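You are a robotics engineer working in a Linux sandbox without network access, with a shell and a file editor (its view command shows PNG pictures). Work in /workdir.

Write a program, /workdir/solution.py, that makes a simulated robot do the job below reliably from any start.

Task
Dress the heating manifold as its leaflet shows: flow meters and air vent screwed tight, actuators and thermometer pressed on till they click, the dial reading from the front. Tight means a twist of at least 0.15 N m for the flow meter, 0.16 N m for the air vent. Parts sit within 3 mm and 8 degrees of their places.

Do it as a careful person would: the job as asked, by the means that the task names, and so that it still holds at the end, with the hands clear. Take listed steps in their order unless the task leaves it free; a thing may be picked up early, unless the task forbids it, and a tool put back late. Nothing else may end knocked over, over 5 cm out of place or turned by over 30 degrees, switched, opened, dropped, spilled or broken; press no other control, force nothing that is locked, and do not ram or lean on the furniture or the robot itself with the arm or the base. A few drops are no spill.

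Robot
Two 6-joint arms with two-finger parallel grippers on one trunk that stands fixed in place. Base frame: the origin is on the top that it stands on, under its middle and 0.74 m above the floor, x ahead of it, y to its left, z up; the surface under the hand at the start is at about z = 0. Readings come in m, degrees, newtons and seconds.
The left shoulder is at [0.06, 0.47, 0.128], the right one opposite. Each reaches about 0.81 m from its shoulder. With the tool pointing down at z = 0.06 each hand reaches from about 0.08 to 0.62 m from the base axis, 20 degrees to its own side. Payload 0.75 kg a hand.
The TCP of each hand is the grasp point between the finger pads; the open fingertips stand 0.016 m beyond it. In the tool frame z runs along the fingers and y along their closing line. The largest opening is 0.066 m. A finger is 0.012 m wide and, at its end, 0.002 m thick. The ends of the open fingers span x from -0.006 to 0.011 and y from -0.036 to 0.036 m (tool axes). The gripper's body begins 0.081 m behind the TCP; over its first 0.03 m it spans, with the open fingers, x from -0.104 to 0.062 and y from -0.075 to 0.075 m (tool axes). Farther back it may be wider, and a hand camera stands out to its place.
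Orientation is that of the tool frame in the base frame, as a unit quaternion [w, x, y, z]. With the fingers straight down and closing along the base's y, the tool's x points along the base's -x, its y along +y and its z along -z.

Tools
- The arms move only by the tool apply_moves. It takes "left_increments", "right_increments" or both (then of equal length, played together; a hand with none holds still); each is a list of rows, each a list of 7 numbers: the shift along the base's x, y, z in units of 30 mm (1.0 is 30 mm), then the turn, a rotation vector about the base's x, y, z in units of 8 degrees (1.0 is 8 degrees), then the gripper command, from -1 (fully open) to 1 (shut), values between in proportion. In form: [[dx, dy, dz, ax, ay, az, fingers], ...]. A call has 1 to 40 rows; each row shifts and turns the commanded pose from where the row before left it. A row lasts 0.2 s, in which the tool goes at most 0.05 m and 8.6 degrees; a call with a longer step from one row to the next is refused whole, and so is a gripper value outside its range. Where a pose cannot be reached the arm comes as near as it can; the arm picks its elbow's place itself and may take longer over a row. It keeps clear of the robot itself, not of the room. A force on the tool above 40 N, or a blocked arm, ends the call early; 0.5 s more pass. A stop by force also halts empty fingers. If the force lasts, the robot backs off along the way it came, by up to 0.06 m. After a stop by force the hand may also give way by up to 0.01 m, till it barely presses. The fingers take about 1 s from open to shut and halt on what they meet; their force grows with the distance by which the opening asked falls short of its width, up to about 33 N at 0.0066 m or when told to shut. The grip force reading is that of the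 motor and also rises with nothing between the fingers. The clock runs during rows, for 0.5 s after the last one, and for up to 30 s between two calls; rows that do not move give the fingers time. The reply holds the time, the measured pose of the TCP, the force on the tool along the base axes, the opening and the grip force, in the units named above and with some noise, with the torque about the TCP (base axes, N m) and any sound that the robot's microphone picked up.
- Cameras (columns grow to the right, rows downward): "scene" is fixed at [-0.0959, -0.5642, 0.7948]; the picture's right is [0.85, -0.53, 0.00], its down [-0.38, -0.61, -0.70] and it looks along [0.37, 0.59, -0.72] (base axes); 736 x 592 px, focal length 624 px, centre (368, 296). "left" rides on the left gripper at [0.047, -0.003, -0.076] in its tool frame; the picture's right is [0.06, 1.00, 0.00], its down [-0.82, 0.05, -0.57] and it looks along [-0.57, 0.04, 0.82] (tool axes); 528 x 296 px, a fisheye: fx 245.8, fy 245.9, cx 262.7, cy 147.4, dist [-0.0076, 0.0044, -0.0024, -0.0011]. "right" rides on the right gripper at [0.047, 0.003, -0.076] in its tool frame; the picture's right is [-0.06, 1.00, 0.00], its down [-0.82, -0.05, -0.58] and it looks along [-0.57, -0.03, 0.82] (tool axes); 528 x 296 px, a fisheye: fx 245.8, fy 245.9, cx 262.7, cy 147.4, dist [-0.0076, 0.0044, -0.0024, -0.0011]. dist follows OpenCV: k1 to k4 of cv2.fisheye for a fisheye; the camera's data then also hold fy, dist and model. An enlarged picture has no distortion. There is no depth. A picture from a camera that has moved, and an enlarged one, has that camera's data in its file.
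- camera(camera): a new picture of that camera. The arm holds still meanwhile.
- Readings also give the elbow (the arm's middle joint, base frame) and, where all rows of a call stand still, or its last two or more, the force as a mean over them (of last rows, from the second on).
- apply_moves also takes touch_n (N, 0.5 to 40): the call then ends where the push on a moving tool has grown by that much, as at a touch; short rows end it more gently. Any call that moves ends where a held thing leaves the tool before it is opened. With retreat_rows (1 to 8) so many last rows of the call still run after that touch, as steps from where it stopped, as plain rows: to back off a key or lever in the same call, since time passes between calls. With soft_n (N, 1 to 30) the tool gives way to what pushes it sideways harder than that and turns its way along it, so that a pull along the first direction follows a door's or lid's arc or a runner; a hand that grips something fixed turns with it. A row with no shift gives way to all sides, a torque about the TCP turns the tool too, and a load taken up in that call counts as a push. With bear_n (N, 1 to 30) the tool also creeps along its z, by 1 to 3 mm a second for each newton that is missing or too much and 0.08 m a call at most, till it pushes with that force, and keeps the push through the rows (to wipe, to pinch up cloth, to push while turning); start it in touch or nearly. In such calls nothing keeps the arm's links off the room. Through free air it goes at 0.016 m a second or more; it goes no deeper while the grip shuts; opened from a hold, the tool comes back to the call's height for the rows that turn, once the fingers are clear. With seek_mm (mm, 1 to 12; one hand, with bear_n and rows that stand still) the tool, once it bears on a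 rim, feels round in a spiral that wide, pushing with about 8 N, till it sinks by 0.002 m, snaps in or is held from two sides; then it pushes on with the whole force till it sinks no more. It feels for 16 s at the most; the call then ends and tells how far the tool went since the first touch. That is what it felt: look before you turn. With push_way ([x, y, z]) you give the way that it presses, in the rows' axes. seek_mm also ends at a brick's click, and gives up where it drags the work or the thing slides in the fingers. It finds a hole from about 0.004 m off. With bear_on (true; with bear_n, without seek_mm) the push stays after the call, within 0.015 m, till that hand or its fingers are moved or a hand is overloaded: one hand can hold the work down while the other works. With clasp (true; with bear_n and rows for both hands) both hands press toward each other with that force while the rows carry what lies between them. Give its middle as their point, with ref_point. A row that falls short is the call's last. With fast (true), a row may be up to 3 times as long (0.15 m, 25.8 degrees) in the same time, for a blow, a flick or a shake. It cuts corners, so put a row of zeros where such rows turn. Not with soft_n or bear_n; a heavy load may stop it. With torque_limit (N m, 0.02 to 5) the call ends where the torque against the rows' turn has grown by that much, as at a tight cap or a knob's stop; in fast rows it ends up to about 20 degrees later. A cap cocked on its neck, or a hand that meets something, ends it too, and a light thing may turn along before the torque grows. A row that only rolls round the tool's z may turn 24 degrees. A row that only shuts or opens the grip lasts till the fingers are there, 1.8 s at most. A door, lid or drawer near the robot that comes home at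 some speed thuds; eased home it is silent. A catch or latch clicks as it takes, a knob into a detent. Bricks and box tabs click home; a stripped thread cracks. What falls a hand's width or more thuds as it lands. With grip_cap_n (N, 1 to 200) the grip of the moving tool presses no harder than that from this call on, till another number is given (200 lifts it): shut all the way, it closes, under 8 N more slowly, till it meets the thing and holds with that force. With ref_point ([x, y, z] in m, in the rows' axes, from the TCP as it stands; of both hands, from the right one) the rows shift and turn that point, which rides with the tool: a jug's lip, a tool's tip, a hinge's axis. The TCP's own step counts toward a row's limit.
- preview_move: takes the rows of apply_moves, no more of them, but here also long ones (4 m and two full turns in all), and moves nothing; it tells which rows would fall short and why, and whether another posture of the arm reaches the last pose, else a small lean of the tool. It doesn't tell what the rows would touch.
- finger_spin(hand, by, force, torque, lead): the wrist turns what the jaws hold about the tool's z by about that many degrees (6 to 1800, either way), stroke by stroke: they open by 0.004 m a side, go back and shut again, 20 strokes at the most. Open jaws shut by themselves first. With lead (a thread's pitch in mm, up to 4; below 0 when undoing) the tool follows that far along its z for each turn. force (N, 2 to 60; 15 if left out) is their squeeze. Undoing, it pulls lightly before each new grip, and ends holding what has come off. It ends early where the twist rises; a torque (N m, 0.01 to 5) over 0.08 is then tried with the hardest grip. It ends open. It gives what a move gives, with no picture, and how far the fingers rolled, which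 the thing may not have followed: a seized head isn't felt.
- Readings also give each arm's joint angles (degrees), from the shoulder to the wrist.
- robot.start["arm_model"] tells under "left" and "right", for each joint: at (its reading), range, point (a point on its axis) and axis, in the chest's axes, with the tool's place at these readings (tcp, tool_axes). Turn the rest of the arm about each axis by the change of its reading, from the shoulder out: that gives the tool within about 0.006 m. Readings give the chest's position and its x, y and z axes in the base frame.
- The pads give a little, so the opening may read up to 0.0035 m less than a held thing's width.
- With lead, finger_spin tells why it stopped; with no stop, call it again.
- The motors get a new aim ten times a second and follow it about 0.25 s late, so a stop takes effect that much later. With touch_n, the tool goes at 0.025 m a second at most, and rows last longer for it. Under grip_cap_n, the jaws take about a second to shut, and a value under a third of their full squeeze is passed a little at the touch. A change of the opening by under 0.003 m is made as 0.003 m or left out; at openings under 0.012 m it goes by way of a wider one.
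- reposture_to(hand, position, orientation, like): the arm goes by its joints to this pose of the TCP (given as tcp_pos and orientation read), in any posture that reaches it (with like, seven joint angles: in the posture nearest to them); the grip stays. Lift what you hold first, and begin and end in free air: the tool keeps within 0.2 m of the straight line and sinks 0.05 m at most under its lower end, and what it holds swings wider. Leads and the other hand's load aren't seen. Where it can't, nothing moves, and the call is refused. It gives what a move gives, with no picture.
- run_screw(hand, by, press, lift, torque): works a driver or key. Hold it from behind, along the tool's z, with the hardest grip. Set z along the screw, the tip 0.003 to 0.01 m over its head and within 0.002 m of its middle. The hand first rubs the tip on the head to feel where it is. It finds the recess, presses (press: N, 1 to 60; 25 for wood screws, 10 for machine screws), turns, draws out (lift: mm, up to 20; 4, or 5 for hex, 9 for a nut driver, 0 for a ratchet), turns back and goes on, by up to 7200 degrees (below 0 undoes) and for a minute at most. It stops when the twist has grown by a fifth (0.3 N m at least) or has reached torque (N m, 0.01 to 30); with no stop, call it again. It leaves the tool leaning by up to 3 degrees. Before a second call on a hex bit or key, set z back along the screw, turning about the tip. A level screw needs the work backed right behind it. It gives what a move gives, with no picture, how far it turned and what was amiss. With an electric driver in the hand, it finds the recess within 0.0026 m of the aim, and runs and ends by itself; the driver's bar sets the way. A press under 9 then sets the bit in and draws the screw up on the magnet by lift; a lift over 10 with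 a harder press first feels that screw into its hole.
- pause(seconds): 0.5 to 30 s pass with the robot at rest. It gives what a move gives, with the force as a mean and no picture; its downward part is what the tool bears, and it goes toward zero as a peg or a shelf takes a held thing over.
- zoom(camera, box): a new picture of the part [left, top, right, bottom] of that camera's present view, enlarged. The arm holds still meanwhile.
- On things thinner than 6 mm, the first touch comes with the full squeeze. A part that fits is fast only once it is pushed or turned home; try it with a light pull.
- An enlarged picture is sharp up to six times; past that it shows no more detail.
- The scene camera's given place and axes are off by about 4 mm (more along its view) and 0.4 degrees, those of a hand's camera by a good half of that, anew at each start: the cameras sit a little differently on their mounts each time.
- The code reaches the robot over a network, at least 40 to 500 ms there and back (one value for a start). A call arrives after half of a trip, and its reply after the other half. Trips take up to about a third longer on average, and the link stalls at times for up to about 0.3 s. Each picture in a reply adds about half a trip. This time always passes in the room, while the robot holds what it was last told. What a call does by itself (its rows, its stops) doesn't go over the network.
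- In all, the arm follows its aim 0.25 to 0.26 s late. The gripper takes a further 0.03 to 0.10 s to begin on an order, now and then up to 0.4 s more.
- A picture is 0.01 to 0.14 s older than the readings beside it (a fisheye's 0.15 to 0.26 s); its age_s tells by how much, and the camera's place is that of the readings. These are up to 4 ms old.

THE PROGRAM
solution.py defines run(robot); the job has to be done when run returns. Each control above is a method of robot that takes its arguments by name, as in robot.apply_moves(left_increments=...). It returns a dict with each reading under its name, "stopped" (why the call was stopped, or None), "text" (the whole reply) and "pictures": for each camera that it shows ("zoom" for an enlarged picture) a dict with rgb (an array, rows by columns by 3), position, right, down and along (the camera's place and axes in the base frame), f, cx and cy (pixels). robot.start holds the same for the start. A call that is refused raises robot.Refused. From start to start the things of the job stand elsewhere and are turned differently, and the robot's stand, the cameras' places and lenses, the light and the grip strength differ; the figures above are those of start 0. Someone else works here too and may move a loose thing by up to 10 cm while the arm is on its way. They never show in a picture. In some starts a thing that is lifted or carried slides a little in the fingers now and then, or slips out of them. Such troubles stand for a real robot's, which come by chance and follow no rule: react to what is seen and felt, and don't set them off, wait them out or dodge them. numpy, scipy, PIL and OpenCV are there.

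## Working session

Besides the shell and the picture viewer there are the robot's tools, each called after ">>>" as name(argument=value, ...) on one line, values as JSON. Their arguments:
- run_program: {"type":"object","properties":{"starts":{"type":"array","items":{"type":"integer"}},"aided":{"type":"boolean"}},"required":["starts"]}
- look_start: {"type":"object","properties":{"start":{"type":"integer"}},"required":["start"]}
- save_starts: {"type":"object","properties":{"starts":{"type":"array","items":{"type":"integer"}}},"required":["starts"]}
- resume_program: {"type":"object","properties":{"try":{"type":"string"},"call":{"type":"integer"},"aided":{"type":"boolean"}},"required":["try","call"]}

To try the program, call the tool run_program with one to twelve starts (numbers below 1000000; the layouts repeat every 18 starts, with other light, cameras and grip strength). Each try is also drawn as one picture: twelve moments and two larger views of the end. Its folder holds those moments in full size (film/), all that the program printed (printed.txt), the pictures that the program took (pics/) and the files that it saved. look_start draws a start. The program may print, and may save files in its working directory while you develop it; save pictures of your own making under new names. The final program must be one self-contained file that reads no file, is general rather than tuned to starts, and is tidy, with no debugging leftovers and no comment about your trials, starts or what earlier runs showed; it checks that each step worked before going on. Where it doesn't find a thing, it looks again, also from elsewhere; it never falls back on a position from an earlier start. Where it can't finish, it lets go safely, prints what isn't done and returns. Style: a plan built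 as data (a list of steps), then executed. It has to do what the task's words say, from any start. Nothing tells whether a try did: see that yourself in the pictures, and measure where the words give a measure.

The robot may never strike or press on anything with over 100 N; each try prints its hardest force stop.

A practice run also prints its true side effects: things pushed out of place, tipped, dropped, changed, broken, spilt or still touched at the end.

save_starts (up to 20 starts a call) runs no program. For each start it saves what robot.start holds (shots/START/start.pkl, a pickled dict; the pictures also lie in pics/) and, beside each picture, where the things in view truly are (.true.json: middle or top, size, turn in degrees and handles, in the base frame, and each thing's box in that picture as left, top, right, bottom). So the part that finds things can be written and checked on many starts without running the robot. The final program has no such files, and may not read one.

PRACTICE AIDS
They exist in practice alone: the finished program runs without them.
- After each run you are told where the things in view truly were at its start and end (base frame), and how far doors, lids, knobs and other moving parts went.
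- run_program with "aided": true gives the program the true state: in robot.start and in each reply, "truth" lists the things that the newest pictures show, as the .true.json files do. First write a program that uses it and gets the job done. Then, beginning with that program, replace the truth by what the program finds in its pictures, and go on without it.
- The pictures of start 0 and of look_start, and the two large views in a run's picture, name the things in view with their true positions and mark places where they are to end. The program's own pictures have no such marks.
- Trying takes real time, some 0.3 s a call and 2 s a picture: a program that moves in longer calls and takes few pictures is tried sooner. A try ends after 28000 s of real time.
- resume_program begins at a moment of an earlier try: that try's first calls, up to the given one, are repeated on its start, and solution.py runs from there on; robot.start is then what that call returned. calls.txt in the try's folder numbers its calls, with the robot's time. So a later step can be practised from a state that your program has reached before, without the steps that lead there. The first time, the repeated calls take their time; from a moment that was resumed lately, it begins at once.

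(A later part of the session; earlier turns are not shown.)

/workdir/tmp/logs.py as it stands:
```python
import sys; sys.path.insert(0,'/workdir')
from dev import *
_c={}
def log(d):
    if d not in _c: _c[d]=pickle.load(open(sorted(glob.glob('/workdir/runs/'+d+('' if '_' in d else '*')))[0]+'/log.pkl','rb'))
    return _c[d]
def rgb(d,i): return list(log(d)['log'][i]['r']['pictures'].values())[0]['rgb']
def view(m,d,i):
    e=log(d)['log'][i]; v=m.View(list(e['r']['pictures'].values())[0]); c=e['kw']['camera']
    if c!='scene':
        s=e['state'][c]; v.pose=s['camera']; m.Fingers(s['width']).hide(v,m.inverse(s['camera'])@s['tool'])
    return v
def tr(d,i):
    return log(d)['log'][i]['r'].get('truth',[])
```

```bash
cd /workdir && cat src/i_steps.py src/j_plan.py
```

```text
# ---------------------------------------------------------------- the steps of the job

OVERVIEWS = ((58, 0.28), (45, 0.25), (70, 0.3))                # degrees inward and m from a shoulder
SURVEYS = (((55, 0.4), (55, 0.24), (15, 0.3)), ((74, 0.33), (30, 0.43), (-10, 0.2), (65, 0.47), (0, 0.43), (74, 0.2)))
CALIBRATION = ((0, 0.25, 0.25, 25, 0), (7, 0.08, 0.19, 0, 50), (0, 0.03, 0.2, 15, 0))
PUSHES = {ACTUATOR: (12, 17, 22, 27), THERMOMETER: (8, 12, 16)}  # N
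SNUG, TIGHT = 0.16, 0.3                                        # N m, with the thread's own friction
MOST_TURNS = 7
HOVER, CAUGHT = 13 * MM, 2.5 * MM


@dataclass
class Load:
    """A part in a hand: its pose in the tool's frame, and the tool's pose where it was taken."""
    kind: Kind
    held: np.ndarray
    origin: np.ndarray


def level(matrix):
    return pose([*matrix[:2, 3], BOARD_TOP], turn(UP, heading(matrix[:3, 0])))


def aligned(tool, load, foot):
    """The tool's pose, changed as little as needed to give its load the foot's place and axis."""
    part = tool @ load.held
    swing = turn_between(part[:3, 2], foot[:3, 2])
    if load.kind is THERMOMETER:
        twist = turn_vector(foot[:3, :3] @ (swing @ part[:3, :3]).T)
        swing = swing if np.linalg.norm(twist) > 25 else foot[:3, :3] @ part[:3, :3].T
    return shifted(turned(tool, swing, part[:3, 3]), foot[:3, 3] - part[:3, 3])


class Fitter:
    """Looks, takes, sets in, screws and presses; each step checks its work and raises Setback if it is amiss."""

    def __init__(self, robot):
        self.rig = Rig(robot)
        self.bench = Bench(self.rig)
        self.arm, self.load, self.clicked = None, None, set()
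        self.chance = np.random.default_rng(0)

    # moving about

    def park(self):
        if self.arm:
            self.go(self.arm, self.arm.rest)
            self.arm = None

    def use(self, arm):
        if arm is not self.arm:
            self.park()
        self.arm = arm

    def go(self, arm, goal, besides=None):
        self.use(arm)
        load = carry(self.load.held, part_points(self.load.kind)) if self.load else np.zeros((0, 3))
        arm.move(*self.bench.route(arm, goal, load, besides))

    def come_to(self, arm, kind, tool, gap, besides):
        """Stand with open fingers just short of a grip, and look."""
        self.go(arm, backed(tool, standoff(kind)), besides)
        arm.open_to(kind.width + gap)
        return self.rig.look(arm)

    def grasp(self, kind, tool):
        self.arm.settle(backed(tool, 0.6 * standoff(kind)), 1.2 * MM)
        self.arm.move(tool, step=0.006)
        self.arm.settle(tool, 1.5 * MM, 2)
        self.shut_on(kind)

    def shut_on(self, kind):
        self.arm.open_to(0)
        if not self.holds(kind):
            raise Setback(f"the fingers shut to {self.arm.width / MM:.0f} mm, which is not on the {kind.name}")

    def holds(self, kind):
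        return -4.5 * MM < self.arm.width - kind.width < 2.5 * MM

    def let_go(self, kind):
        self.arm.open_to(kind.width + RELEASE_GAP)
        self.load = None
        self.arm.move(self.arm.within_reach(backed(self.arm.tool, standoff(kind))), step=0.01)

    # looking

    def find_manifold(self):
        """Find the board and the manifold, from the scene camera or else from a hand."""
        for arm in self.rig.arms:
            arm.restate()
            arm.move(shifted(arm.tool, UP * max(0, 0.25 - arm.tool[2, 3])), arm.rest)
        view = self.rig.picture("scene")
        board = level(view.pose @ find_level(view, BOARD, RED, -4 * MM, 6 * MM).placed)
        fit = find_level(view, MANIFOLD, BRASS, 70 * MM, 4 * MM)
        for (inward, radius), arm in product(OVERVIEWS, self.rig.arms):
            if fit.support < 0.72:
                arm.move(arm.over(inward, radius, 0.25, 25))
                view = self.rig.look(arm)
                fit = find_level(view, MANIFOLD, BRASS, 70 * MM, 4 * MM)
                arm.move(arm.rest)
        if fit.support < 0.72:
            raise Setback("the manifold is nowhere in sight")
        self.rig.put_manifold(view.pose @ fit.placed)
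        self.bench.board_place = inverse(self.rig.manifold()) @ board

    def calibrate(self, arm):
        """Learn an arm's errors from its own fingers and from views of the manifold."""
        self.rig.learn_mount(arm)
        seen = 0
        for aside, back, z, tilt, roll in CALIBRATION:
            way = self.rig.manifold()[:3, 3] - arm.shoulder
            tool = arm.over(-arm.side * heading(way) - aside, np.hypot(*way[:2]) - back, z, tilt, roll)
            self.use(arm)
            arm.move(arm.within_reach(tool))
            view = self.rig.look(arm)
            start = None if seen else find_level(view, MANIFOLD, BRASS, 70 * MM, 4 * MM).placed
            seen += self.rig.learn_manifold(arm, view, start=start) is not None
        if seen < 2:
            raise Setback(f"the {arm.name} hand didn't get to see the manifold")

    def observe(self, view):
        """Note the loose parts that a view shows, in place of what was known there."""
        found = detect(view, self.bench.fixtures())
        self.bench.loose = found + [part for part in self.bench.loose
                                    if all(np.linalg.norm(part.middle - new.middle) > 0.03 for new in found)]
        return found

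    def see_board(self, view):
        eye = inverse(view.pose)
        guess = eye @ self.bench.board
        prior = gaussian_prior(guess, np.diag([0.03, 0.03, 0.002, 0.005, 0.005, 0.02]) ** 2)
        blockers = [(shape, eye @ where) for shape, where in self.bench.fixtures()]
        fit = search_shape(view, BOARD, [guess], 0.1 * view.f, prior, blockers)
        if fit.support > SEEN and fit.count > 40:
            self.bench.board_place = inverse(self.rig.manifold()) @ level(view.pose @ fit.placed)

    def survey(self, wanted):
        """Look over the table from one place after another, till so many of each kind are known."""
        for places, arm in product(SURVEYS, sorted(self.rig.arms, key=lambda arm: arm is not self.arm)):
            for inward, radius in places:
                if all(sum(part.kind is kind for part in self.bench.loose) >= count for kind, count in wanted.items()):
                    return
                self.go(arm, arm.within_reach(arm.over(inward, radius, 0.26, 0, self.chance.uniform(-15, 15))))
                arm.open_to(OPENING)
                view = self.rig.look(arm)
                self.see_board(view)
                self.observe(view)

    def inspect(self, kind):
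        """Look closely at the handiest loose parts of a kind, giving each one that is still there."""
        self.survey({kind: 1})
        parts = [part for part in self.bench.loose if part.kind is kind]
        for part in sorted(parts, key=lambda part: (part.setbacks, round(part.tilt / 40), -part.evidence)):
            arm, tool = self.bench.vantage(part.middle, 0.13)
            self.go(arm, tool)
            arm.open_to(OPENING)
            self.bench.loose = [other for other in self.bench.loose if other is not part]
            near = [new for new in self.observe(self.rig.look(arm))
                    if new.kind is kind and np.linalg.norm(new.middle - part.middle) < 0.12]
            if near:
                new = min(near, key=lambda new: np.linalg.norm(new.middle - part.middle))
                new.setbacks = part.setbacks + 1
                yield new

    def see_load(self, view, blockers):
        """Measure how the part sits in the fingers."""
        load, tool = self.load, self.arm.tool
        part = fit_part(view.lenient(), load.kind, [tool @ load.held], 10 * MM, blockers, (5, 1.5, 5, 2, 8, 2),
                        tool[:3, :3])
        if part.support < 0.45:
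            raise Setback(f"the {load.kind.name} doesn't show between the fingers")
        load.held = inverse(tool) @ part.pose

    def see_manifold(self, view):
        blockers = self.bench.fixtures()[1:]
        if self.load:
            blockers.append((self.load.kind.shape, self.arm.tool @ self.load.held))
        self.rig.loosen_manifold(1 * MM, 0.3)
        seen = self.rig.learn_manifold(self.arm, view, blockers)
        return self.rig.manifold() if seen is None else seen

    def see_mounted(self, port, view):
        """Check that a part stands in its port; gives the manifold's pose as the view shows it."""
        manifold = self.see_manifold(view)
        blockers = [(MANIFOLD, manifold), *self.bench.fixtures(port)[1:]]
        part = fit_part(view.lenient(), port.kind, [manifold @ self.bench.mounted[port]], 8 * MM, blockers,
                        (4, 4, 4, 3, 3, 20))
        foot = inverse(manifold) @ part.pose
        aside, above = np.linalg.norm(foot[:2, 3] / MM - port.xy), foot[2, 3] / MM - port.seat
        if part.support < 0.45 or aside > 4 or above > max(port.mouth - port.seat - 2, 5):
            del self.bench.mounted[port]
            self.bench.loose += [part] if part.support > 0.45 else []
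            raise Setback(f"the {port.name} isn't in its place")
        self.bench.mounted[port] = port.foot(port.seat + above) @ pose(rotation=turn(UP, heading(foot[:3, 0])))
        return manifold

    # taking and putting

    def stations(self, part, port):
        """Where to bring a part, with the depth it goes in by: its port, else upright, else laid toward a shoulder."""
        kind, spots = part.kind, self.bench.free_spots(part)[:10]
        if part.tilt < 45:
            yield self.rig.manifold() @ port.foot(port.rest), (port.mouth - port.rest) * MM, port
        if kind in STEMMED:
            yield from ((foot, 20 * MM, None) for owner, foot in self.bench.holders if owner is kind)
        else:
            yield from ((resting(kind, spot), 0, None) for spot in spots)
        for spot in spots if part.tilt > 45 else ():
            arm = min(self.rig.arms, key=lambda arm: np.linalg.norm(arm.shoulder - spot))
            yield resting(kind, spot, 90, heading(arm.shoulder - spot) + 35 * arm.side), 0, None

    def plan_move(self, part, port):
        """The best way to move a part on: (arm, grip, grip at the station, station), or None."""
        kind, bench = part.kind, self.bench
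        takes = {arm: bench.grips(arm, kind, part.pose, 25 * MM, APPROACH_GAP, part) for arm in self.rig.arms}
        for station in self.stations(part, port):
            foot, depth, _ = station
            options = []
            for arm in self.rig.arms:
                leans = {lean for lean, _ in takes[arm]}
                puts = bench.grips(arm, kind, foot, depth + HOVER, RELEASE_GAP, part, leans)
                for (here, first), (there, second) in product(takes[arm].items(), puts.items()):
                    if here[0] == there[0]:
                        cost = first + second + 8 * (kind is THERMOMETER and here != there)
                        options.append((cost + (part.setbacks - 1) * self.chance.random(), arm, here, there))
            if options:
                _, arm, here, there = min(options, key=lambda option: option[0])
                return arm, grip(kind, *here), grip(kind, *there), station
        return None

    def take(self, arm, part, hold):
        kind = part.kind
        view = self.come_to(arm, kind, part.pose @ hold, APPROACH_GAP, part)
        seen = fit_resting(view, kind, [part.pose, *any_pose(kind, part.middle)], 10 * MM, self.bench.fixtures())
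        swing = angle_between(seen.pose[:3, 2], part.pose[:3, 2])
        if seen.evidence < kind.least_evidence / 2 or swing > 15 or np.linalg.norm(seen.middle - part.middle) > 8 * MM:
            raise Setback(f"the {kind.name} isn't where it was")
        foot = pose(seen.pose[:3, 3], turn_between(part.pose[:3, 2], seen.pose[:3, 2]) @ part.pose[:3, :3])
        self.grasp(kind, foot @ hold)
        self.load = Load(kind, inverse(arm.tool) @ seen.pose, arm.tool)
        self.bench.loose.remove(part)
        if kind in STEMMED and part.tilt < 10:
            self.bench.note_holder(kind, foot)
        arm.move(shifted(arm.tool, 25 * MM * UP), step=0.008)

    def aim(self, tool, foot, depth, port):
        """Hold the load over a station; gives the tool's pose that brings it home."""
        arm, kind = self.arm, self.load.kind
        for _ in range(4):
            view = self.rig.look(arm)
            self.see_load(view, self.bench.fixtures())
            if port:
                foot = self.see_manifold(view) @ port.foot(port.rest)
            tool = aligned(tool, self.load, foot)
            if self.bench.room(carry(tool, hand_points(kind.width)), self.bench.obstacles()) < 0:
                raise Setback(f"the {kind.name} has slid too far in the fingers")
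            hover = shifted(tool, (depth + HOVER) * UP)
            if arm.miss(hover) < 5 * MM:
                break
            arm.move(hover, step=0.01)
        return tool

    def lower(self, tool, depth):
        """Bring the load down with a light push; tells whether it went all the way."""
        arm = self.arm
        arm.move(shifted(tool, (depth + 4 * MM) * UP), step=0.005)
        arm.settle(shifted(tool, (depth + 4 * MM) * UP), 0.7 * MM)
        for left in np.linspace(max(depth - 6 * MM, 0), 0, 1 + (depth > 7 * MM)):
            arm.move(shifted(tool, left * UP), step=0.003, push=4)
            if depth and arm.tool[2, 3] - tool[2, 3] > left + CAUGHT:
                arm.feel_in()
                return arm.tool[2, 3] - tool[2, 3] < CAUGHT
        return True

    def put(self, hold, foot, depth, port):
        """Carry the load to a station and set it in, looking anew whenever it catches on the rim."""
        arm, tool = self.arm, foot @ hold
        self.go(arm, shifted(tool, (depth + HOVER) * UP))
        for _ in range(3):
            tool = self.aim(tool, foot, depth, port)
            if self.lower(tool, depth):
                return shifted(tool, (arm.tool - tool)[:3, 3] * [1, 1, 0])
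            arm.move(shifted(tool, (depth + HOVER) * UP), step=0.005)
        raise Setback(f"the {self.load.kind.name} doesn't go in")

    def push_home(self, port, tool, snaps):
        """Press harder and harder till the part is heard to click."""
        for force in PUSHES[port.kind]:
            if self.rig.snaps == snaps:
                self.arm.move(tool, push=force)
        if self.rig.snaps > snaps:
            self.clicked.add(port)

    def set_in(self, port):
        """Bring a loose part to its port, by way of the table if it has to be stood up first."""
        if port.needs and port.needs not in self.bench.mounted:
            self.set_in(port.needs)
        for _ in range(5):
            moves = ((part, self.plan_move(part, port)) for part in self.inspect(port.kind))
            part, move = next(((part, move) for part, move in moves if move), (None, None))
            if move is None:
                raise Setback(f"there is no {port.kind.name} that a hand can take")
            arm, here, there, station = move
            self.take(arm, part, here)
            snaps = self.rig.snaps
            tool = self.put(there, *station)
            foot = arm.tool @ self.load.held
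            if station[-1] is port:
                break
            self.bench.loose.append(Part(port.kind, foot, evidence=np.inf))
            self.let_go(port.kind)
        else:
            raise Setback(f"the {port.kind.name} won't stand up")
        if port.kind in PUSHES:
            self.push_home(port, tool, snaps)
        arm.move(tool)
        spin = heading((inverse(self.rig.manifold()) @ foot)[:3, 0])
        self.bench.mounted[port] = port.foot(port.rest) @ pose(rotation=turn(UP, spin))
        self.let_go(port.kind)
        self.see_mounted(port, self.rig.look(arm))

    # fastening

    def stroke(self, tools, tight):
        """Turn through the poses, in small steps once the twist rises; tells whether the part came tight."""
        arm, snug = self.arm, 0
        if not arm.sweep(tools[1:], 12, torque_limit=SNUG)["stopped"] and arm.twist < SNUG:
            return False
        for tool in tools[min(np.argmin([arm.miss(tool) for tool in tools]) + 1, len(tools) - 1):]:
            arm.sweep([tool], 12)
            snug += arm.twist > SNUG
            if arm.twist > tight or snug > 10:
                return True
        return False

    def screw(self, port):
        """Screw a part that stands in its port tight, stroke by stroke."""
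        if port not in self.bench.mounted:
            self.set_in(port)
        kind, (arm, lean, spins) = port.kind, self.bench.longest_stroke(port)
        spins = np.linspace(spins[0], spins[-1], 1 + (spins[0] - spins[-1]) // 6)
        holds = [port.foot(port.seat + 2) @ grip(kind, lean, spin) for spin in spins]
        for count in range(int(MOST_TURNS * 360 / np.ptp(spins)) + 1):
            if count % 6 == 0:
                view = self.come_to(arm, kind, self.rig.manifold() @ holds[0], RELEASE_GAP, port)
                manifold = self.see_mounted(port, view)
                tools = [manifold @ hold for hold in holds]
                self.grasp(kind, tools[0])
            else:
                arm.open_to(kind.width + RELEASE_GAP)
                arm.sweep(tools[-2::-1], 23)
                arm.settle(tools[0], 2 * MM, 2)
                self.shut_on(kind)
            tight = self.stroke(tools, TIGHT + 0.3 * np.sin(np.radians(abs(lean))))
            if tight or count % 6 == 5:
                self.let_go(kind)
            if tight:
                self.see_mounted(port, self.rig.look(arm))
                if self.bench.mounted[port][2, 3] / MM > port.seat + 3:
                    raise Setback(f"the {port.name} binds before it is home")
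                return
        raise Setback(f"the {port.name} doesn't come tight")

    def askew(self, port):
        return heading(self.bench.mounted[port][:3, 0]) if port.kind is THERMOMETER else 0.0

    def press(self, port):
        """See that a part has clicked, and that a dial reads from the front; if not, take it again to set that right."""
        if port not in self.bench.mounted:
            self.set_in(port)
        if port in self.clicked and abs(self.askew(port)) < 4:
            return
        kind, foot, options = port.kind, self.rig.manifold() @ port.foot(port.seat), []
        change = -np.clip(self.askew(port), -60, 60)
        for arm in self.rig.arms:
            ends = self.bench.grips(arm, kind, foot @ pose(rotation=turn(UP, change)), 0, RELEASE_GAP, port)
            options += [(cost + ends[key], arm, key) for key, cost in
                        self.bench.grips(arm, kind, foot, 0, RELEASE_GAP, port).items() if key in ends]
        if not options:
            raise Setback(f"no hand can press the {port.name}")
        _, arm, key = min(options, key=lambda option: option[0])
        view = self.come_to(arm, kind, foot @ grip(kind, *key), RELEASE_GAP, port)
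        foot = self.see_mounted(port, view) @ port.foot(port.seat)
        self.grasp(kind, foot @ grip(kind, *key))
        change = -np.clip(self.askew(port), -65, 65)
        tools = [foot @ grip(kind, key[0], key[1] + share * change) for share in np.linspace(0, 1, 8)]
        arm.move(*tools[1:])
        if port not in self.clicked:
            self.push_home(port, tools[-1], self.rig.snaps)
            arm.move(tools[-1])
        self.let_go(kind)
        self.see_mounted(port, self.rig.look(arm))
        if port not in self.clicked or abs(self.askew(port)) > 5:
            raise Setback(f"the {port.name} is turned askew" if port in self.clicked else f"the {port.name} didn't click")

    # after a setback

    def recover(self):
        """Put back what the hand carries, or let go of what it grips, and draw it clear."""
        arm = self.arm
        if arm is None:
            return
        arm.restate()
        if self.load and arm.width > self.load.kind.width / 3:
            load = self.load
            self.go(arm, shifted(load.origin, 25 * MM * UP))
            self.lower(load.origin, 20 * MM if load.kind in STEMMED else 0)
            self.bench.loose.append(Part(load.kind, load.origin @ load.held, setbacks=1))
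        self.load = None
        if arm.fingers > 0.9:
            arm.open_to(arm.width + RELEASE_GAP)
        if arm.tool[2, 3] < 0.17:
            arm.move(arm.within_reach(backed(arm.tool, 0.04)), step=0.01)


# ---------------------------------------------------------------- the plan

TRIES = 5


@dataclass
class Step:
    """A Fitter's method and what it works on. Nothing more is done after a vital step has failed."""
    name: str
    action: object
    arguments: tuple = ()
    vital: bool = False


def preparation(fitter):
    return [Step("find the manifold", fitter.find_manifold, vital=True),
            *(Step(f"calibrate the {arm.name} arm", fitter.calibrate, (arm,), vital=True) for arm in fitter.rig.arms),
            Step("find the parts", fitter.survey, ({FLOW_METER: 3, VENT: 1, RING: 3, ACTUATOR: 3, THERMOMETER: 1},))]


def far_first(fitter, ports):
    """Ports in the order in which the arm that brings their parts doesn't reach over what it has set."""
    parts = [part.middle for part in fitter.bench.loose if part.kind is ports[0].kind] or [np.zeros(3)]
    arm = min(fitter.rig.arms, key=lambda arm: np.linalg.norm(arm.shoulder - np.mean(parts, 0)))
    return sorted(ports, key=lambda port: -np.linalg.norm((fitter.rig.manifold() @ port.foot(0))[:3, 3] - arm.shoulder))


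def leaflet(fitter):
    """The leaflet's steps, in its order."""
    screw, press = ("screw tight", fitter.screw), ("press home", fitter.press)
    steps = []
    for ports, fastening in ((BOSSES, [screw]), ([END_BOSS], [screw]), (VALVES, []), (COLLARS, [press]), ([POCKET], [press])):
        for port, (verb, action) in product(far_first(fitter, ports), [("set in", fitter.set_in), *fastening]):
            steps.append(Step(f"{verb} the {port.name}", action, (port,)))
    return steps


def attempt(fitter, step):
    """Try a step a few times, recovering after each setback; tells whether it is done."""
    for _ in range(TRIES):
        try:
            step.action(*step.arguments)
            return True
        except Setback as setback:
            print(f"{step.name}: {setback}")
        try:
            fitter.recover()
        except Setback as setback:
            print(f"recovering: {setback}")
    return False


def execute(fitter, steps):
    """Run steps in their order; gives those that aren't done."""
    undone = []
    for number, step in enumerate(steps):
        if not attempt(fitter, step):
            if step.vital or fitter.load:
                return undone + steps[number:]
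            undone.append(step)
    return undone


def run(robot):
    fitter = Fitter(robot)
    undone = execute(fitter, preparation(fitter))
    if not any(step.vital for step in undone):
        undone = execute(fitter, leaflet(fitter))
    undone += execute(fitter, [Step("draw the hands clear", fitter.park)])
    print("Not done: " + "; ".join(step.name for step in undone) if undone else "The manifold is dressed.")
```

```bash
cd /workdir && cat src/t_log.py tmp/fake.py build.sh tmp/ed.py tmp/t.sh
```

```text
# ================================================================ debugging harness (not part of the final file)
import pickle, io, traceback, time, functools, os
np.set_printoptions(suppress=True, precision=1, linewidth=200)
RESUME = None        # (run folder, call number)
STOP_AFTER = None    # name of the last step to run
CAP, TRIES = 2700, 3
SKIP = ()            # words in the names of steps to leave out
class G: log = []; snaps = {}; depth = 0; n = 0; out = None; truth = []; rig = None; t = 0; pic = None; lastpic = 0
def note(*a):
    print(f"{G.n:4d} {G.t:6.0f} " + "  " * G.depth + " ".join(str(x) for x in a), file=G.out, flush=True)
def extra(r):
    return " | ".join(l for l in r["text"].split("\n") if l and not l.startswith(("left_", "right_", "time_s", "chest", "left joints", "right joints", "truth")) and "cx and cy" not in l)[:300]
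_call = Rig.call
def call(self, control, **kw):
    try:
        r = _call(self, control, **kw)
    except Setback as e:
        note("REFUSED", e); raise
    G.n += 1; G.t = r.get("time_s", G.t); G.rig = self
    keep = {k: v for k, v in r.items() if k != "pictures"}
    keep["pictures"] = {k: {a: b for a, b in p.items() if a != "rgb"} for k, p in (r.get("pictures") or {}).items()}
    if keep["pictures"]: G.truth = r.get("truth", []); G.lastpic = G.n
    G.log.append(dict(n=G.n, call=control, kw=kw, r=keep, manifold=self.manifold(), state={
        a.name: dict(joints=a.joints, tool=a.tool, camera=a.camera, width=a.width, twist=a.twist, command=a.command) for a in self.arms}))
    if r.get("stopped") or "heard" in r["text"] or "out of reach" in r["text"] or "seek_mm" in kw: note("!!", extra(r).replace("; the commanded pose is now the measured one", ""))
    if time.time() - G.t0 > CAP: note("CAP"); raise Enough
    return r
Rig.call = call
def tru(kind, P):
    c = carry(P, UP * kind.height / 2); ts = [t for t in G.truth if t["name"] == kind.name]
    if not ts: return ""
    t = min(ts, key=lambda t: np.linalg.norm(np.array(t["centre"]) - c))
    return f"err {(c - t['centre']) * 1000} truetilt {t['tilt']:.0f}" + (f" dyaw {wrap(heading(P[:3, 0]) - t['yaw']):.1f}" if kind is THERMOMETER else "")
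def brief(x):
    if isinstance(x, Part): return f"<{x.kind.name} {x.middle * 1000} tilt {x.tilt:.0f} sup {x.support:.2f} ev {x.evidence:.0f} {tru(x.kind, x.pose)}>"
    if isinstance(x, (Port, Kind, Arm)): return x.name
    if isinstance(x, np.ndarray) and x.shape == (4, 4): return f"{x[:3, 3] * 1000}/{angle_between(x[:3, 2], UP):.0f}"
    if isinstance(x, (list, tuple)): return "(" + ", ".join(brief(y) for y in x[:6]) + ")"
    if isinstance(x, float): return f"{x:.3f}"
    if isinstance(x, (View, dict)): return "-"
    return str(x)[:40]
def traced(cls, name, args=True, after=None, entry=True):
    f = getattr(cls, name)
    @functools.wraps(f)
    def g(self, *a, **k):
        if entry: note(name, brief(a) if args else "")
        G.depth += entry
        try: r = f(self, *a, **k)
        except Setback as e:
            if not getattr(e, "told", 0): note("SETBACK in", name, e); e.told = 1
            raise
        finally: G.depth -= entry
        if after: note(" " * entry + name + " ->", after(self, a, r))
        return r
    setattr(cls, name, g)
def man_err(M):
    ts = [t for t in G.truth if t["name"] == "heating manifold"]
    return "" if not ts or M is None else f"err {(M[:3, 3] - [*ts[0]['centre'][:2], BOARD_TOP]) * 1000} {wrap(heading(M[:3, 0]) - ts[0]['yaw']):.1f}"
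def force(a): return np.array([e for e in G.log if "left_tcp_pos" in e["r"]][-1]["r"][a.name + "_wrist_force"])
for name in ("find_manifold", "calibrate", "survey", "take", "put", "aim", "recover", "push_home", "park"): traced(Fitter, name, args=name in ("calibrate", "take"))
traced(Fitter, "observe", entry=False, after=lambda s, a, r: "\n" .join([""] + [" " * 22 + brief(p) for p in r]))
traced(Fitter, "plan_move", entry=False, after=lambda s, a, r: r and f"{r[0].name} lean {angle_between(r[1][:3, 2], -UP):.0f} to {brief(r[3])}")
traced(Fitter, "shut_on", entry=False, after=lambda s, a, r: f"{s.arm.width * 1000:.1f} {brief(s.arm.tool)}")
traced(Fitter, "see_load", entry=False, after=lambda s, a, r: f"held {s.load.held[:3, 3] * 1000} axis {s.load.held[:3, 2] * 57.3}")
traced(Fitter, "see_mounted", entry=False, after=lambda s, a, r: f"{a[0].name} z {s.bench.mounted[a[0]][2, 3] * 1000 - a[0].seat:.1f} above seat, spin {heading(s.bench.mounted[a[0]][:3, 0]):.1f}")
traced(Fitter, "lower", entry=False, after=lambda s, a, r: f"{r} off {(s.arm.tool[:3, 3] - a[0][:3, 3]) * 1000} F {force(s.arm)}")
traced(Fitter, "stroke", entry=False, after=lambda s, a, r: f"{r} twist {s.arm.twist:.2f} off {(s.arm.tool[:3, 3] - min(a[0], key=s.arm.miss)[:3, 3]) * 1000} F {force(s.arm)}")
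traced(Fitter, "go", entry=False)
traced(Arm, "sweep", entry=False, after=lambda s, a, r: f"n {len(a[0])} roll {s.joints[5]:.0f} twist {s.twist:.2f} miss {s.miss(a[0][-1]) * 1000:.1f}")
traced(Bench, "longest_stroke", entry=False, after=lambda s, a, r: f"{r[0].name} lean {r[1]} {r[2][0] - r[2][-1]}")
traced(Rig, "learn", entry=False, after=lambda s, a, r: f"sup {r.support:.2f} n {r.count} " + (man_err(s.manifold()) if a[1] is MANIFOLD else ""))
_fit_part = fit_part
G.quiet = False
def fit_part(view, kind, guesses, *a, **k):
    r = _fit_part(view, kind, guesses, *a, **k)
    if not G.quiet:
        note("fit", brief(r), "moved", (r.middle - carry(guesses[0], UP * kind.middle)) * 1000)
        G.log[-1].setdefault("fits", []).append(dict(kind=kind.name, pose=r.pose, guesses=guesses, args=(a[0], a[2], *a[3:]), eye=view.pose,
            blockers=[(next((k.name for k in KINDS if k.shape is s), "manifold"), w) for s, w in a[1]]))
    return r
_detect = detect
def detect(view, blockers):
    G.quiet = True
    try: r = _detect(view, blockers)
    finally: G.quiet = False
    G.log[-1].setdefault("fits", []).extend(dict(kind=p.kind.name, pose=p.pose, eye=view.pose, blockers=[]) for p in r)
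    return r
def named():
    d = {k.name + "#k": k for k in KINDS}; d.update({p.name + "#p": p for p in (*BOSSES, END_BOSS, *VALVES, *COLLARS, POCKET)})
    d.update({k: v for k, v in globals().items() if isinstance(v, type) and v.__module__ == __name__}); return d
def freeze(x, robot):
    ids = {id(v): k for k, v in named().items()}; ids[id(robot)] = "robot"
    class P(pickle.Pickler):
        def persistent_id(self, o): return ids.get(id(o))
    b = io.BytesIO(); P(b).dump(x); return b.getvalue()
def thaw(data, robot):
    d = named(); d["robot"] = robot
    class U(pickle.Unpickler):
        def persistent_load(self, k): return d[k]
    f = U(io.BytesIO(data)).load()
    for a in f.rig.arms: a.errors = f.rig.state[f.rig.slots[a]]
    return f
class Enough(Exception): pass
_attempt = attempt
def attempt(fitter, step):
    if any(w in step.name for w in SKIP) or step.name in G.done: return True
    G.snaps[G.n] = (list(G.done), freeze(fitter, fitter.rig.robot))
    note("=====", step.name); G.depth = 1; t, c = time.time(), time.process_time()
    r = _attempt(fitter, step); G.depth = 0; G.done.append(step.name)
    note(f"===== {'done' if r else 'FAILED'} real {time.time() - t:.0f} s cpu {time.process_time() - c:.0f} s")
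    pickle.dump(dict(log=G.log, snaps=G.snaps), open("log.pkl", "wb"))
    if step.name == STOP_AFTER: raise Enough
    if not r and step.name.startswith("set in"): G.done += [v + step.name[6:] for v in ("screw tight", "press home")]
    return r
_run = run
def run(robot):
    global Fitter
    G.out = open("trace.txt", "w"); G.log = []; G.snaps = {}; G.done = []; G.n = 0; t0 = G.t0 = time.time(); keep = Fitter
    if RESUME:
        G.n = RESUME[1]; G.done, data = pickle.load(open(f"/workdir/runs/{RESUME[0]}/log.pkl", "rb"))["snaps"][G.n]
        f = thaw(data, robot); Fitter = lambda robot: f
        _a = globals()["attempt"]
        def once(fitter, step): globals()["Fitter"] = keep; return _a(fitter, step)
        globals()["attempt"] = once
    try: _run(robot)
    except Enough: pass
    except Exception: note(traceback.format_exc()); print(traceback.format_exc()[-600:])
    finally: pickle.dump(dict(log=G.log, snaps=G.snaps), open("log.pkl", "wb"))
    print(f"calls {G.n} sim {G.t:.0f} s real {time.time() - t0:.0f} s")
"""Kinematic dry run of the plan with truth in place of pictures."""
from logs import *
from multiprocessing import Pool
import io, contextlib, traceback
m=load('a_head','b_kin','c_fit','d_arm','e_parts','f_rig','g_find','h_bench','i_steps','j_plan')
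MM=m.MM
def things(s):
    T=[]
    for f in glob.glob(f'/workdir/shots/{s}/pics/*.true.json'):
        d=json.load(open(f)); d=d['things'] if isinstance(d,dict) else d
        T+=[t for t in d if not any(u['name']==t['name'] and u['centre']==t['centre'] for u in T)]
    return T
def trial(s):
    seed=s//100; s%=100
    rng=np.random.default_rng(seed); T=things(s); out=[]
    class R: start=pickle.load(open(f'/workdir/shots/{s}/start.pkl','rb')); Refused=KeyError
    F=m.Fitter(R); rig,B=F.rig,F.bench
    M=[t for t in T if t['name']=='heating manifold'][0]; K=[t for t in T if 'board' in t['name']][0]
    rig.state[-3:]=[*M['centre'][:2],M['yaw']]; B.board_place=m.inverse(rig.manifold())@m.pose([*K['centre'][:2],0.009],m.turn(m.UP,K['yaw']))
    for a in rig.arms: a.errors[:6]=rng.normal(0,1,6)*[1,.3,.3,2,1.3,2.5]; a.joints=a.joints_for(a.rest)
    for t in T:
        for k in m.KINDS:
            if t['name']==k.name:
                tow=rng.uniform(0,360)
                if k is m.RING: tow=180 if abs(t['centre'][0]-K['centre'][0])>0.13 else 90
                Rm=m.turn(m.UP,t['yaw']) if t['tilt']<6 else m.turn(m.UP,tow)@m.turn(m.AXIS_Y,t['tilt'])
                B.loose.append(m.Part(k,m.pose(t['centre'],Rm)@m.pose([0,0,-k.height/2]),1,100))
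    if len(B.loose)<11: out.append(f'only {len(B.loose)} parts')
    def move(self,*w,step=0.04,push=0,**o):
        self.joints=self.path(w,step)[-1]; rig.snaps+=push>7; return {'stopped':None}
    m.Arm.sweep=lambda self,t,p,**o:move(self,*t)
    m.Arm.move=move; m.Arm.restate=lambda self:None
    def open_to(self,w): self.width=w; self.fingers=1-2*w/0.066
    m.Arm.open_to=open_to
    F.shut_on=lambda k:setattr(F.arm,'width',k.width); rig.look=lambda a:None
    F.see_load=lambda v,b:None; F.see_manifold=lambda v:rig.manifold(); F.survey=lambda w:None
    def sm(port,v): B.mounted[port][2,3]=port.seat*MM; return rig.manifold()
    F.see_mounted=sm; F.stroke=lambda tools,t:(F.arm.move(*tools),True)[1]
    v0=B.vantage; cur=[None]
    def vantage(p,d): cur[0]=[q for q in B.loose if np.allclose(q.middle,p)][0]; return v0(p,d)
    B.vantage=vantage
    def observe(v): B.loose.append(cur[0]); return [cur[0]]
    F.observe=observe; m.fit_resting=lambda v,k,g,s,b:m.Part(k,g[0],1,999)
    pm=F.plan_move
    def plan_move(part,port):
        r=pm(part,port)
        if r is None: out.append(f'{port.name[:4]}{port.name[-1]}:none'); return r
        lean=m.angle_between(r[1][:3,2],-m.UP); to='' if r[3][2] else ('>up' if r[3][0][2,2]>0.9 else '>lay')
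        out.append(f'{port.name[:3]}{port.name[-1]}:{r[0].name[0]}{lean:.0f}{to}'); return r
    F.plan_move=plan_move; ls=B.longest_stroke
    def longest(port): r=ls(port); out.append(f'({r[0].name[0]}{r[1]} {r[2][0]-r[2][-1]})'); return r
    B.longest_stroke=longest; buf=io.StringIO(); t0=time.time()
    with contextlib.redirect_stdout(buf):
        try: und=m.execute(F,m.leaflet(F))
        except Exception: und=[]; print(traceback.format_exc())
    L=buf.getvalue().strip().split('\n')
    return f'{s}: {time.time()-t0:.0f}s '+' '.join(out[:34])+''.join('\n     '+l for l in list(dict.fromkeys(L))[:8] if l)+(f'\n   UNDONE {[u.name for u in und]}' if und else '')
if __name__=='__main__':
    for r in Pool(2).imap(trial,[int(a) for a in sys.argv[1:]] or range(18)): print(r,flush=True)
#!/bin/bash
cd /workdir; cat src/[a-s]_*.py $(for t in "$@"; do echo src/$t.py; done) > solution.py; python3 -m py_compile solution.py
def sub(p,old,new):
    p='/workdir/src/'+p+'.py'; s=open(p).read(); assert s.count(old)==1,(p,old,s.count(old)); open(p,'w').write(s.replace(old,new))
def between(p,a,b,new):
    p='/workdir/src/'+p+'.py'; s=open(p).read(); assert s.count(a)==1,(p,a,s.count(a)); i=s.index(a); j=s.index(b,i+1) if b else len(s); open(p,'w').write(s[:i]+new+s[j:])
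#!/bin/bash
awk -v a=$2 -v b=$3 '/^ *[0-9]+ +[0-9]+ /{n=$1} n>=a && n<=b' /workdir/runs/$1/trace.txt | grep -vE "^ *[0-9]+ +[0-9]+ +(survey|park|put|aim|recover|sweep ->|see_load ->)" | sed -E 's/^ *([0-9]+) +[0-9]+ +/\1 /; s/ +/ /g; s/\[ /[/g; s/truetilt/tt/; s/adapter |dial //' | cut -c1-${4:-150}
```

```bash
cd /workdir && grep -h -B1 -A6 "left the\|leaves\|no longer\|slipped" runs/027_start*/trace.txt | cut -c1-190 | head -70; cat tmp/slip.py; cat tmp/L.py
```

```text
 427    978   put 
 428    980     !! stopped in row 5 (left hand): the held thing left the tool
 429    981     SETBACK in go the left arm was stopped: stopped in row 5 (left hand): the held thing left the tool; the commanded pose is now the measured one
 429    981   recover 
 432    985   survey 
 435    990   observe -> 
                      <actuator [393.5 224.6  29.1] tilt 91 sup 0.78 ev 195 err [ 4.5 -1.4 -0.9] truetilt 90>
 435    990   plan_move -> left lean 48 to ([393.5 225.1   9. ]/0, 0, None)
 435    990   take (left, <actuator [393.5 224.6  29.1] tilt 91 sup 0.78 ev 195 err [ 4.5 -1.4 -0.9] truetilt 90>, [-9.4  2.5 31.8]/132)
--
 461   1024   put 
 462   1026     !! heard: thud | stopped in row 6 (left hand): the held thing left the tool
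 463   1027     SETBACK in go the left arm was stopped: stopped in row 6 (left hand): the held thing left the tool; the commanded pose is now the measured one
 463   1027   recover 
 466   1031   survey 
 469   1040   observe -> 
                      <actuator [371.4 262.   32.5] tilt 92 sup 0.77 ev 205 err [-2.6  2.   2.5] truetilt 91>
 469   1040   plan_move -> left lean 90 to ([386.4 275.6  30. ]/90, 0, None)
 469   1040   take (left, <actuator [371.4 262.   32.5] tilt 92 sup 0.77 ev 205 err [-2.6  2.   2.5] truetilt 91>, [-10.    0.   23.5]/90)
--
 157    398     shut_on -> 24.5 [ 387.  -338.7   46.5]/179
 158    400     !! stopped in row 5 (right hand): the held thing left the tool
 159    401     SETBACK in take the right arm was stopped: stopped in row 5 (right hand): the held thing left the tool; the commanded pose is now the measured one
 159    401   recover 
 164    426     !! the right tool went since the first touch: [0.0023, 0.0017, -0.0014]
 165    427     lower -> False off [ 2.2  1.8 15.8] F [-0.9 -1.  -0.7]
 167    430   survey 
 170    435   observe -> 
                      <flow meter [ 387.3 -338.9   41.6] tilt 1 sup 0.99 ev 189 err [-2.8 -1.9  0.1] truetilt 0>
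--
 578   1361   put 
 579   1363     !! stopped in row 6 (left hand): the held thing left the tool
 580   1364     SETBACK in go the left arm was stopped: stopped in row 6 (left hand): the held thing left the tool; the commanded pose is now the measured one
 580   1364   recover 
 582   1366   survey 
 585   1370   observe -> 
 585   1370   recover 
 587   1377   survey 
 590   1381     observe -> 
from L import *
for d,n,k in (('027_start4',462,'actu'),('027_start5',158,'flow'),('027_start7',579,'actu'),('027_start10',428,'actu')):
    R=Run(d); print(d)
    for i in range(n-3,n+3):
        e=R.log[i]; a='left' if e['state']['left']['tool'][2,3]<e['state']['right']['tool'][2,3] else 'right'; T=e['state'][a]['tool'][:3,3]
        ts=sorted([t for t in R.truth(i) if k in t['name']],key=lambda t:np.linalg.norm(t['centre']-T))[:1]
        print(' ',i,e['r'].get('time_s'),e['call'][:5],len(e['kw'].get(a+'_increments',[])),T*1000,'w %.1f'%(e['state'][a]['width']*1000),[(t['centre'],t['tilt']) for t in ts],(e['r'].get('stopped') or '')[:20])
print([t for t in R.truth(40)+R.truth(26)+R.truth(29) if 'flow' in t['name']][:1])
import sys; sys.path.insert(0,'/workdir')
from dev import *
np.set_printoptions(suppress=True, precision=1, linewidth=220)
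m=load('a_head','b_kin','c_fit','d_arm','e_parts','f_rig','g_find','h_bench','i_steps','j_plan'); MM=m.MM
KN={k.name:k for k in m.KINDS}
class Run:
    def __init__(s,d):
        s.dir=sorted(glob.glob('/workdir/runs/'+d+'*'))[0]; s.L=pickle.load(open(s.dir+'/log.pkl','rb')); s.log={e['n']:e for e in s.L['log']}
        s.files=sorted([f for f in glob.glob(s.dir+'/pics/*.png') if not os.path.basename(f).startswith('000_')],key=lambda f:int(os.path.basename(f).split('_')[0]))
    def file(s,n):
        ns=[k for k,e in s.log.items() if e['r']['pictures']]; p=list(s.log[n]['r']['pictures'].values())[0]
        c=[(abs(i-ns.index(n)),f) for i,f in enumerate(s.files) if abs(i-ns.index(n))<3 or len(s.files)>len(ns)+3]
        for _,f in sorted(c):
            j=json.load(open(f[:-4]+'.json'))
            if np.allclose(j['position'],p['position'],atol=1e-6) and j['age_s']==p['age_s']: return f
    def view(s,n):
        e=s.log[n]; p=dict(list(e['r']['pictures'].values())[0]); p['rgb']=np.array(Image.open(s.file(n)).convert('RGB')); v=m.View(p); c=e['kw']['camera']
        if c!='scene':
            t=e['state'][c]; v.pose=t['camera']; v.tool=t['tool']; v.arm=c; v.opening=t['width']; m.Fingers(t['width']).hide(v,m.inverse(t['camera'])@t['tool'])
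        return v
    def truth(s,n): return s.log[n]['r'].get('truth',[])
    def blockers(s,f): return [(m.MANIFOLD if k=='manifold' else KN[k].shape,w) for k,w in f['blockers']]
    def drawn(s,n,scale=1):
        v=s.view(n); fits=s.log[n].get('fits',[])
        return draw(v,[(KN[f['kind']].shape,m.inverse(f['eye'])@f['pose'],[(a,m.inverse(f['eye'])@w) for a,w in s.blockers(f)]) for f in fits],scale)
    def moves(s,a,b,arm):
        for n in range(a,b+1):
            e=s.log[n]; t=e['state'][arm]; r=e['r']
            if arm+'_tcp_pos' in r: print(n,r['time_s'],e['call'][:5],len(e['kw'].get(arm+'_increments',[])),'read',np.array(r[arm+'_tcp_pos'])*1000,'tool',t['tool'][:3,3]*1000,'roll %.1f'%t['joints'][5],'F',np.array(r[arm+'_wrist_force']),'tw %.2f w %.1f'%(t['twist'],t['width']*1000),'STOP' if r['stopped'] else '')
if __name__=='__main__':
    R=Run(sys.argv[1]); ns=[int(a) for a in sys.argv[2:]]
    sheet([R.drawn(n) for n in ns],'/workdir/tmp/o.png',min(3,len(ns)),ns)
def crop(v,P,kind,items=(),size=300,mm=45):
    c=m.carry(m.inverse(v.pose),P); p=v.pixel(c); r=mm*MM*v.f/c[2]; im=draw(v,items,3)
    M=np.array([[6*r/size,0,3*(p[0]-r)],[0,6*r/size,3*(p[1]-r)]]); return cv2.warpAffine(im,M,(size,size),flags=cv2.INTER_LINEAR|cv2.WARP_INVERSE_MAP)
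def crops(cases,cols=5,size=300,mm=45):
    ims=[];lab=[]
    for d,n,k in cases:
        R=RUNS.setdefault(d,None) or RUNS.__setitem__(d,Run(d)) or RUNS[d]; v=R.view(n); f=[f for f in R.log[n].get('fits',[]) if k in f['kind']]
        if f:
            f=f[-1]; K=KN[f['kind']]; v.pose=f['eye']; ims.append(crop(v,m.carry(f['pose'],m.UP*K.middle),K,[(K.shape,m.inverse(f['eye'])@f['pose'],[(a,m.inverse(f['eye'])@w) for a,w in R.blockers(f)])],size,mm))
        else:
            t=min([t for t in R.truth(n) if k in t['name']],key=lambda t:np.linalg.norm((t['centre']-v.tool[:3,3])[:2])); ims.append(crop(v,t['centre'],None,[],size,mm))
        lab.append(f'{d[-7:]} {n}')
    sheet(ims,'/workdir/tmp/o.png',cols,lab)
RUNS={}
def cview(c):
    p=dict(c['pic']); p['rgb']=np.array(Image.open(c['file']).convert('RGB')); v=m.View(p); t=c['state']; v.pose=c['f']['eye']; v.tool=t['tool']
    m.Fingers(t['width']).hide(v,m.inverse(t['camera'])@t['tool']); return v
def cblock(c): return [(m.MANIFOLD if k=='manifold' else KN[k].shape,w) for k,w in c['f']['blockers']]
def cases(kind): return [c for c in pickle.load(open('/workdir/tmp/cases.pkl','rb')) if kind in c['kind']]
def thaw(R,n):
    import io
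    k=max(x for x in R.L['snaps'] if x<=n); done,data=R.L['snaps'][k]
    d={x.name+"#k":x for x in m.KINDS}; d.update({p.name+"#p":p for p in (*m.BOSSES,m.END_BOSS,*m.VALVES,*m.COLLARS,m.POCKET)})
    d.update({a:v for a,v in vars(m).items() if isinstance(v,type)}); d['robot']=None
    class U(pickle.Unpickler):
        def persistent_load(s,key): return d[key]
    f=U(io.BytesIO(data)).load()
    for a in f.rig.arms: a.errors=f.rig.state[f.rig.slots[a]]
    return f
def topview(f,extra=(),S=500,title=''):
    xs,ys=np.arange(.66,-.05,-1/S),np.arange(.6,-.6,-1/S); im=np.full((len(xs),len(ys),3),235,np.uint8); g=m.level_grid(xs,ys,0).reshape(-1,3)
    def paint(shape,w,z,col): im.reshape(-1,3)[shape.distance(m.carry(m.inverse(w),g+[0,0,z]))<0]=col
    paint(m.BOARD,f.bench.board,.005,(220,190,140))
    for z,col in((.0137,(190,190,190)),(.03,(120,120,200)),(.07,(200,150,0)),(.11,(200,0,0))):
        for s,w in f.bench.obstacles()+list(extra): paint(s,w,z,col)
    return im
```

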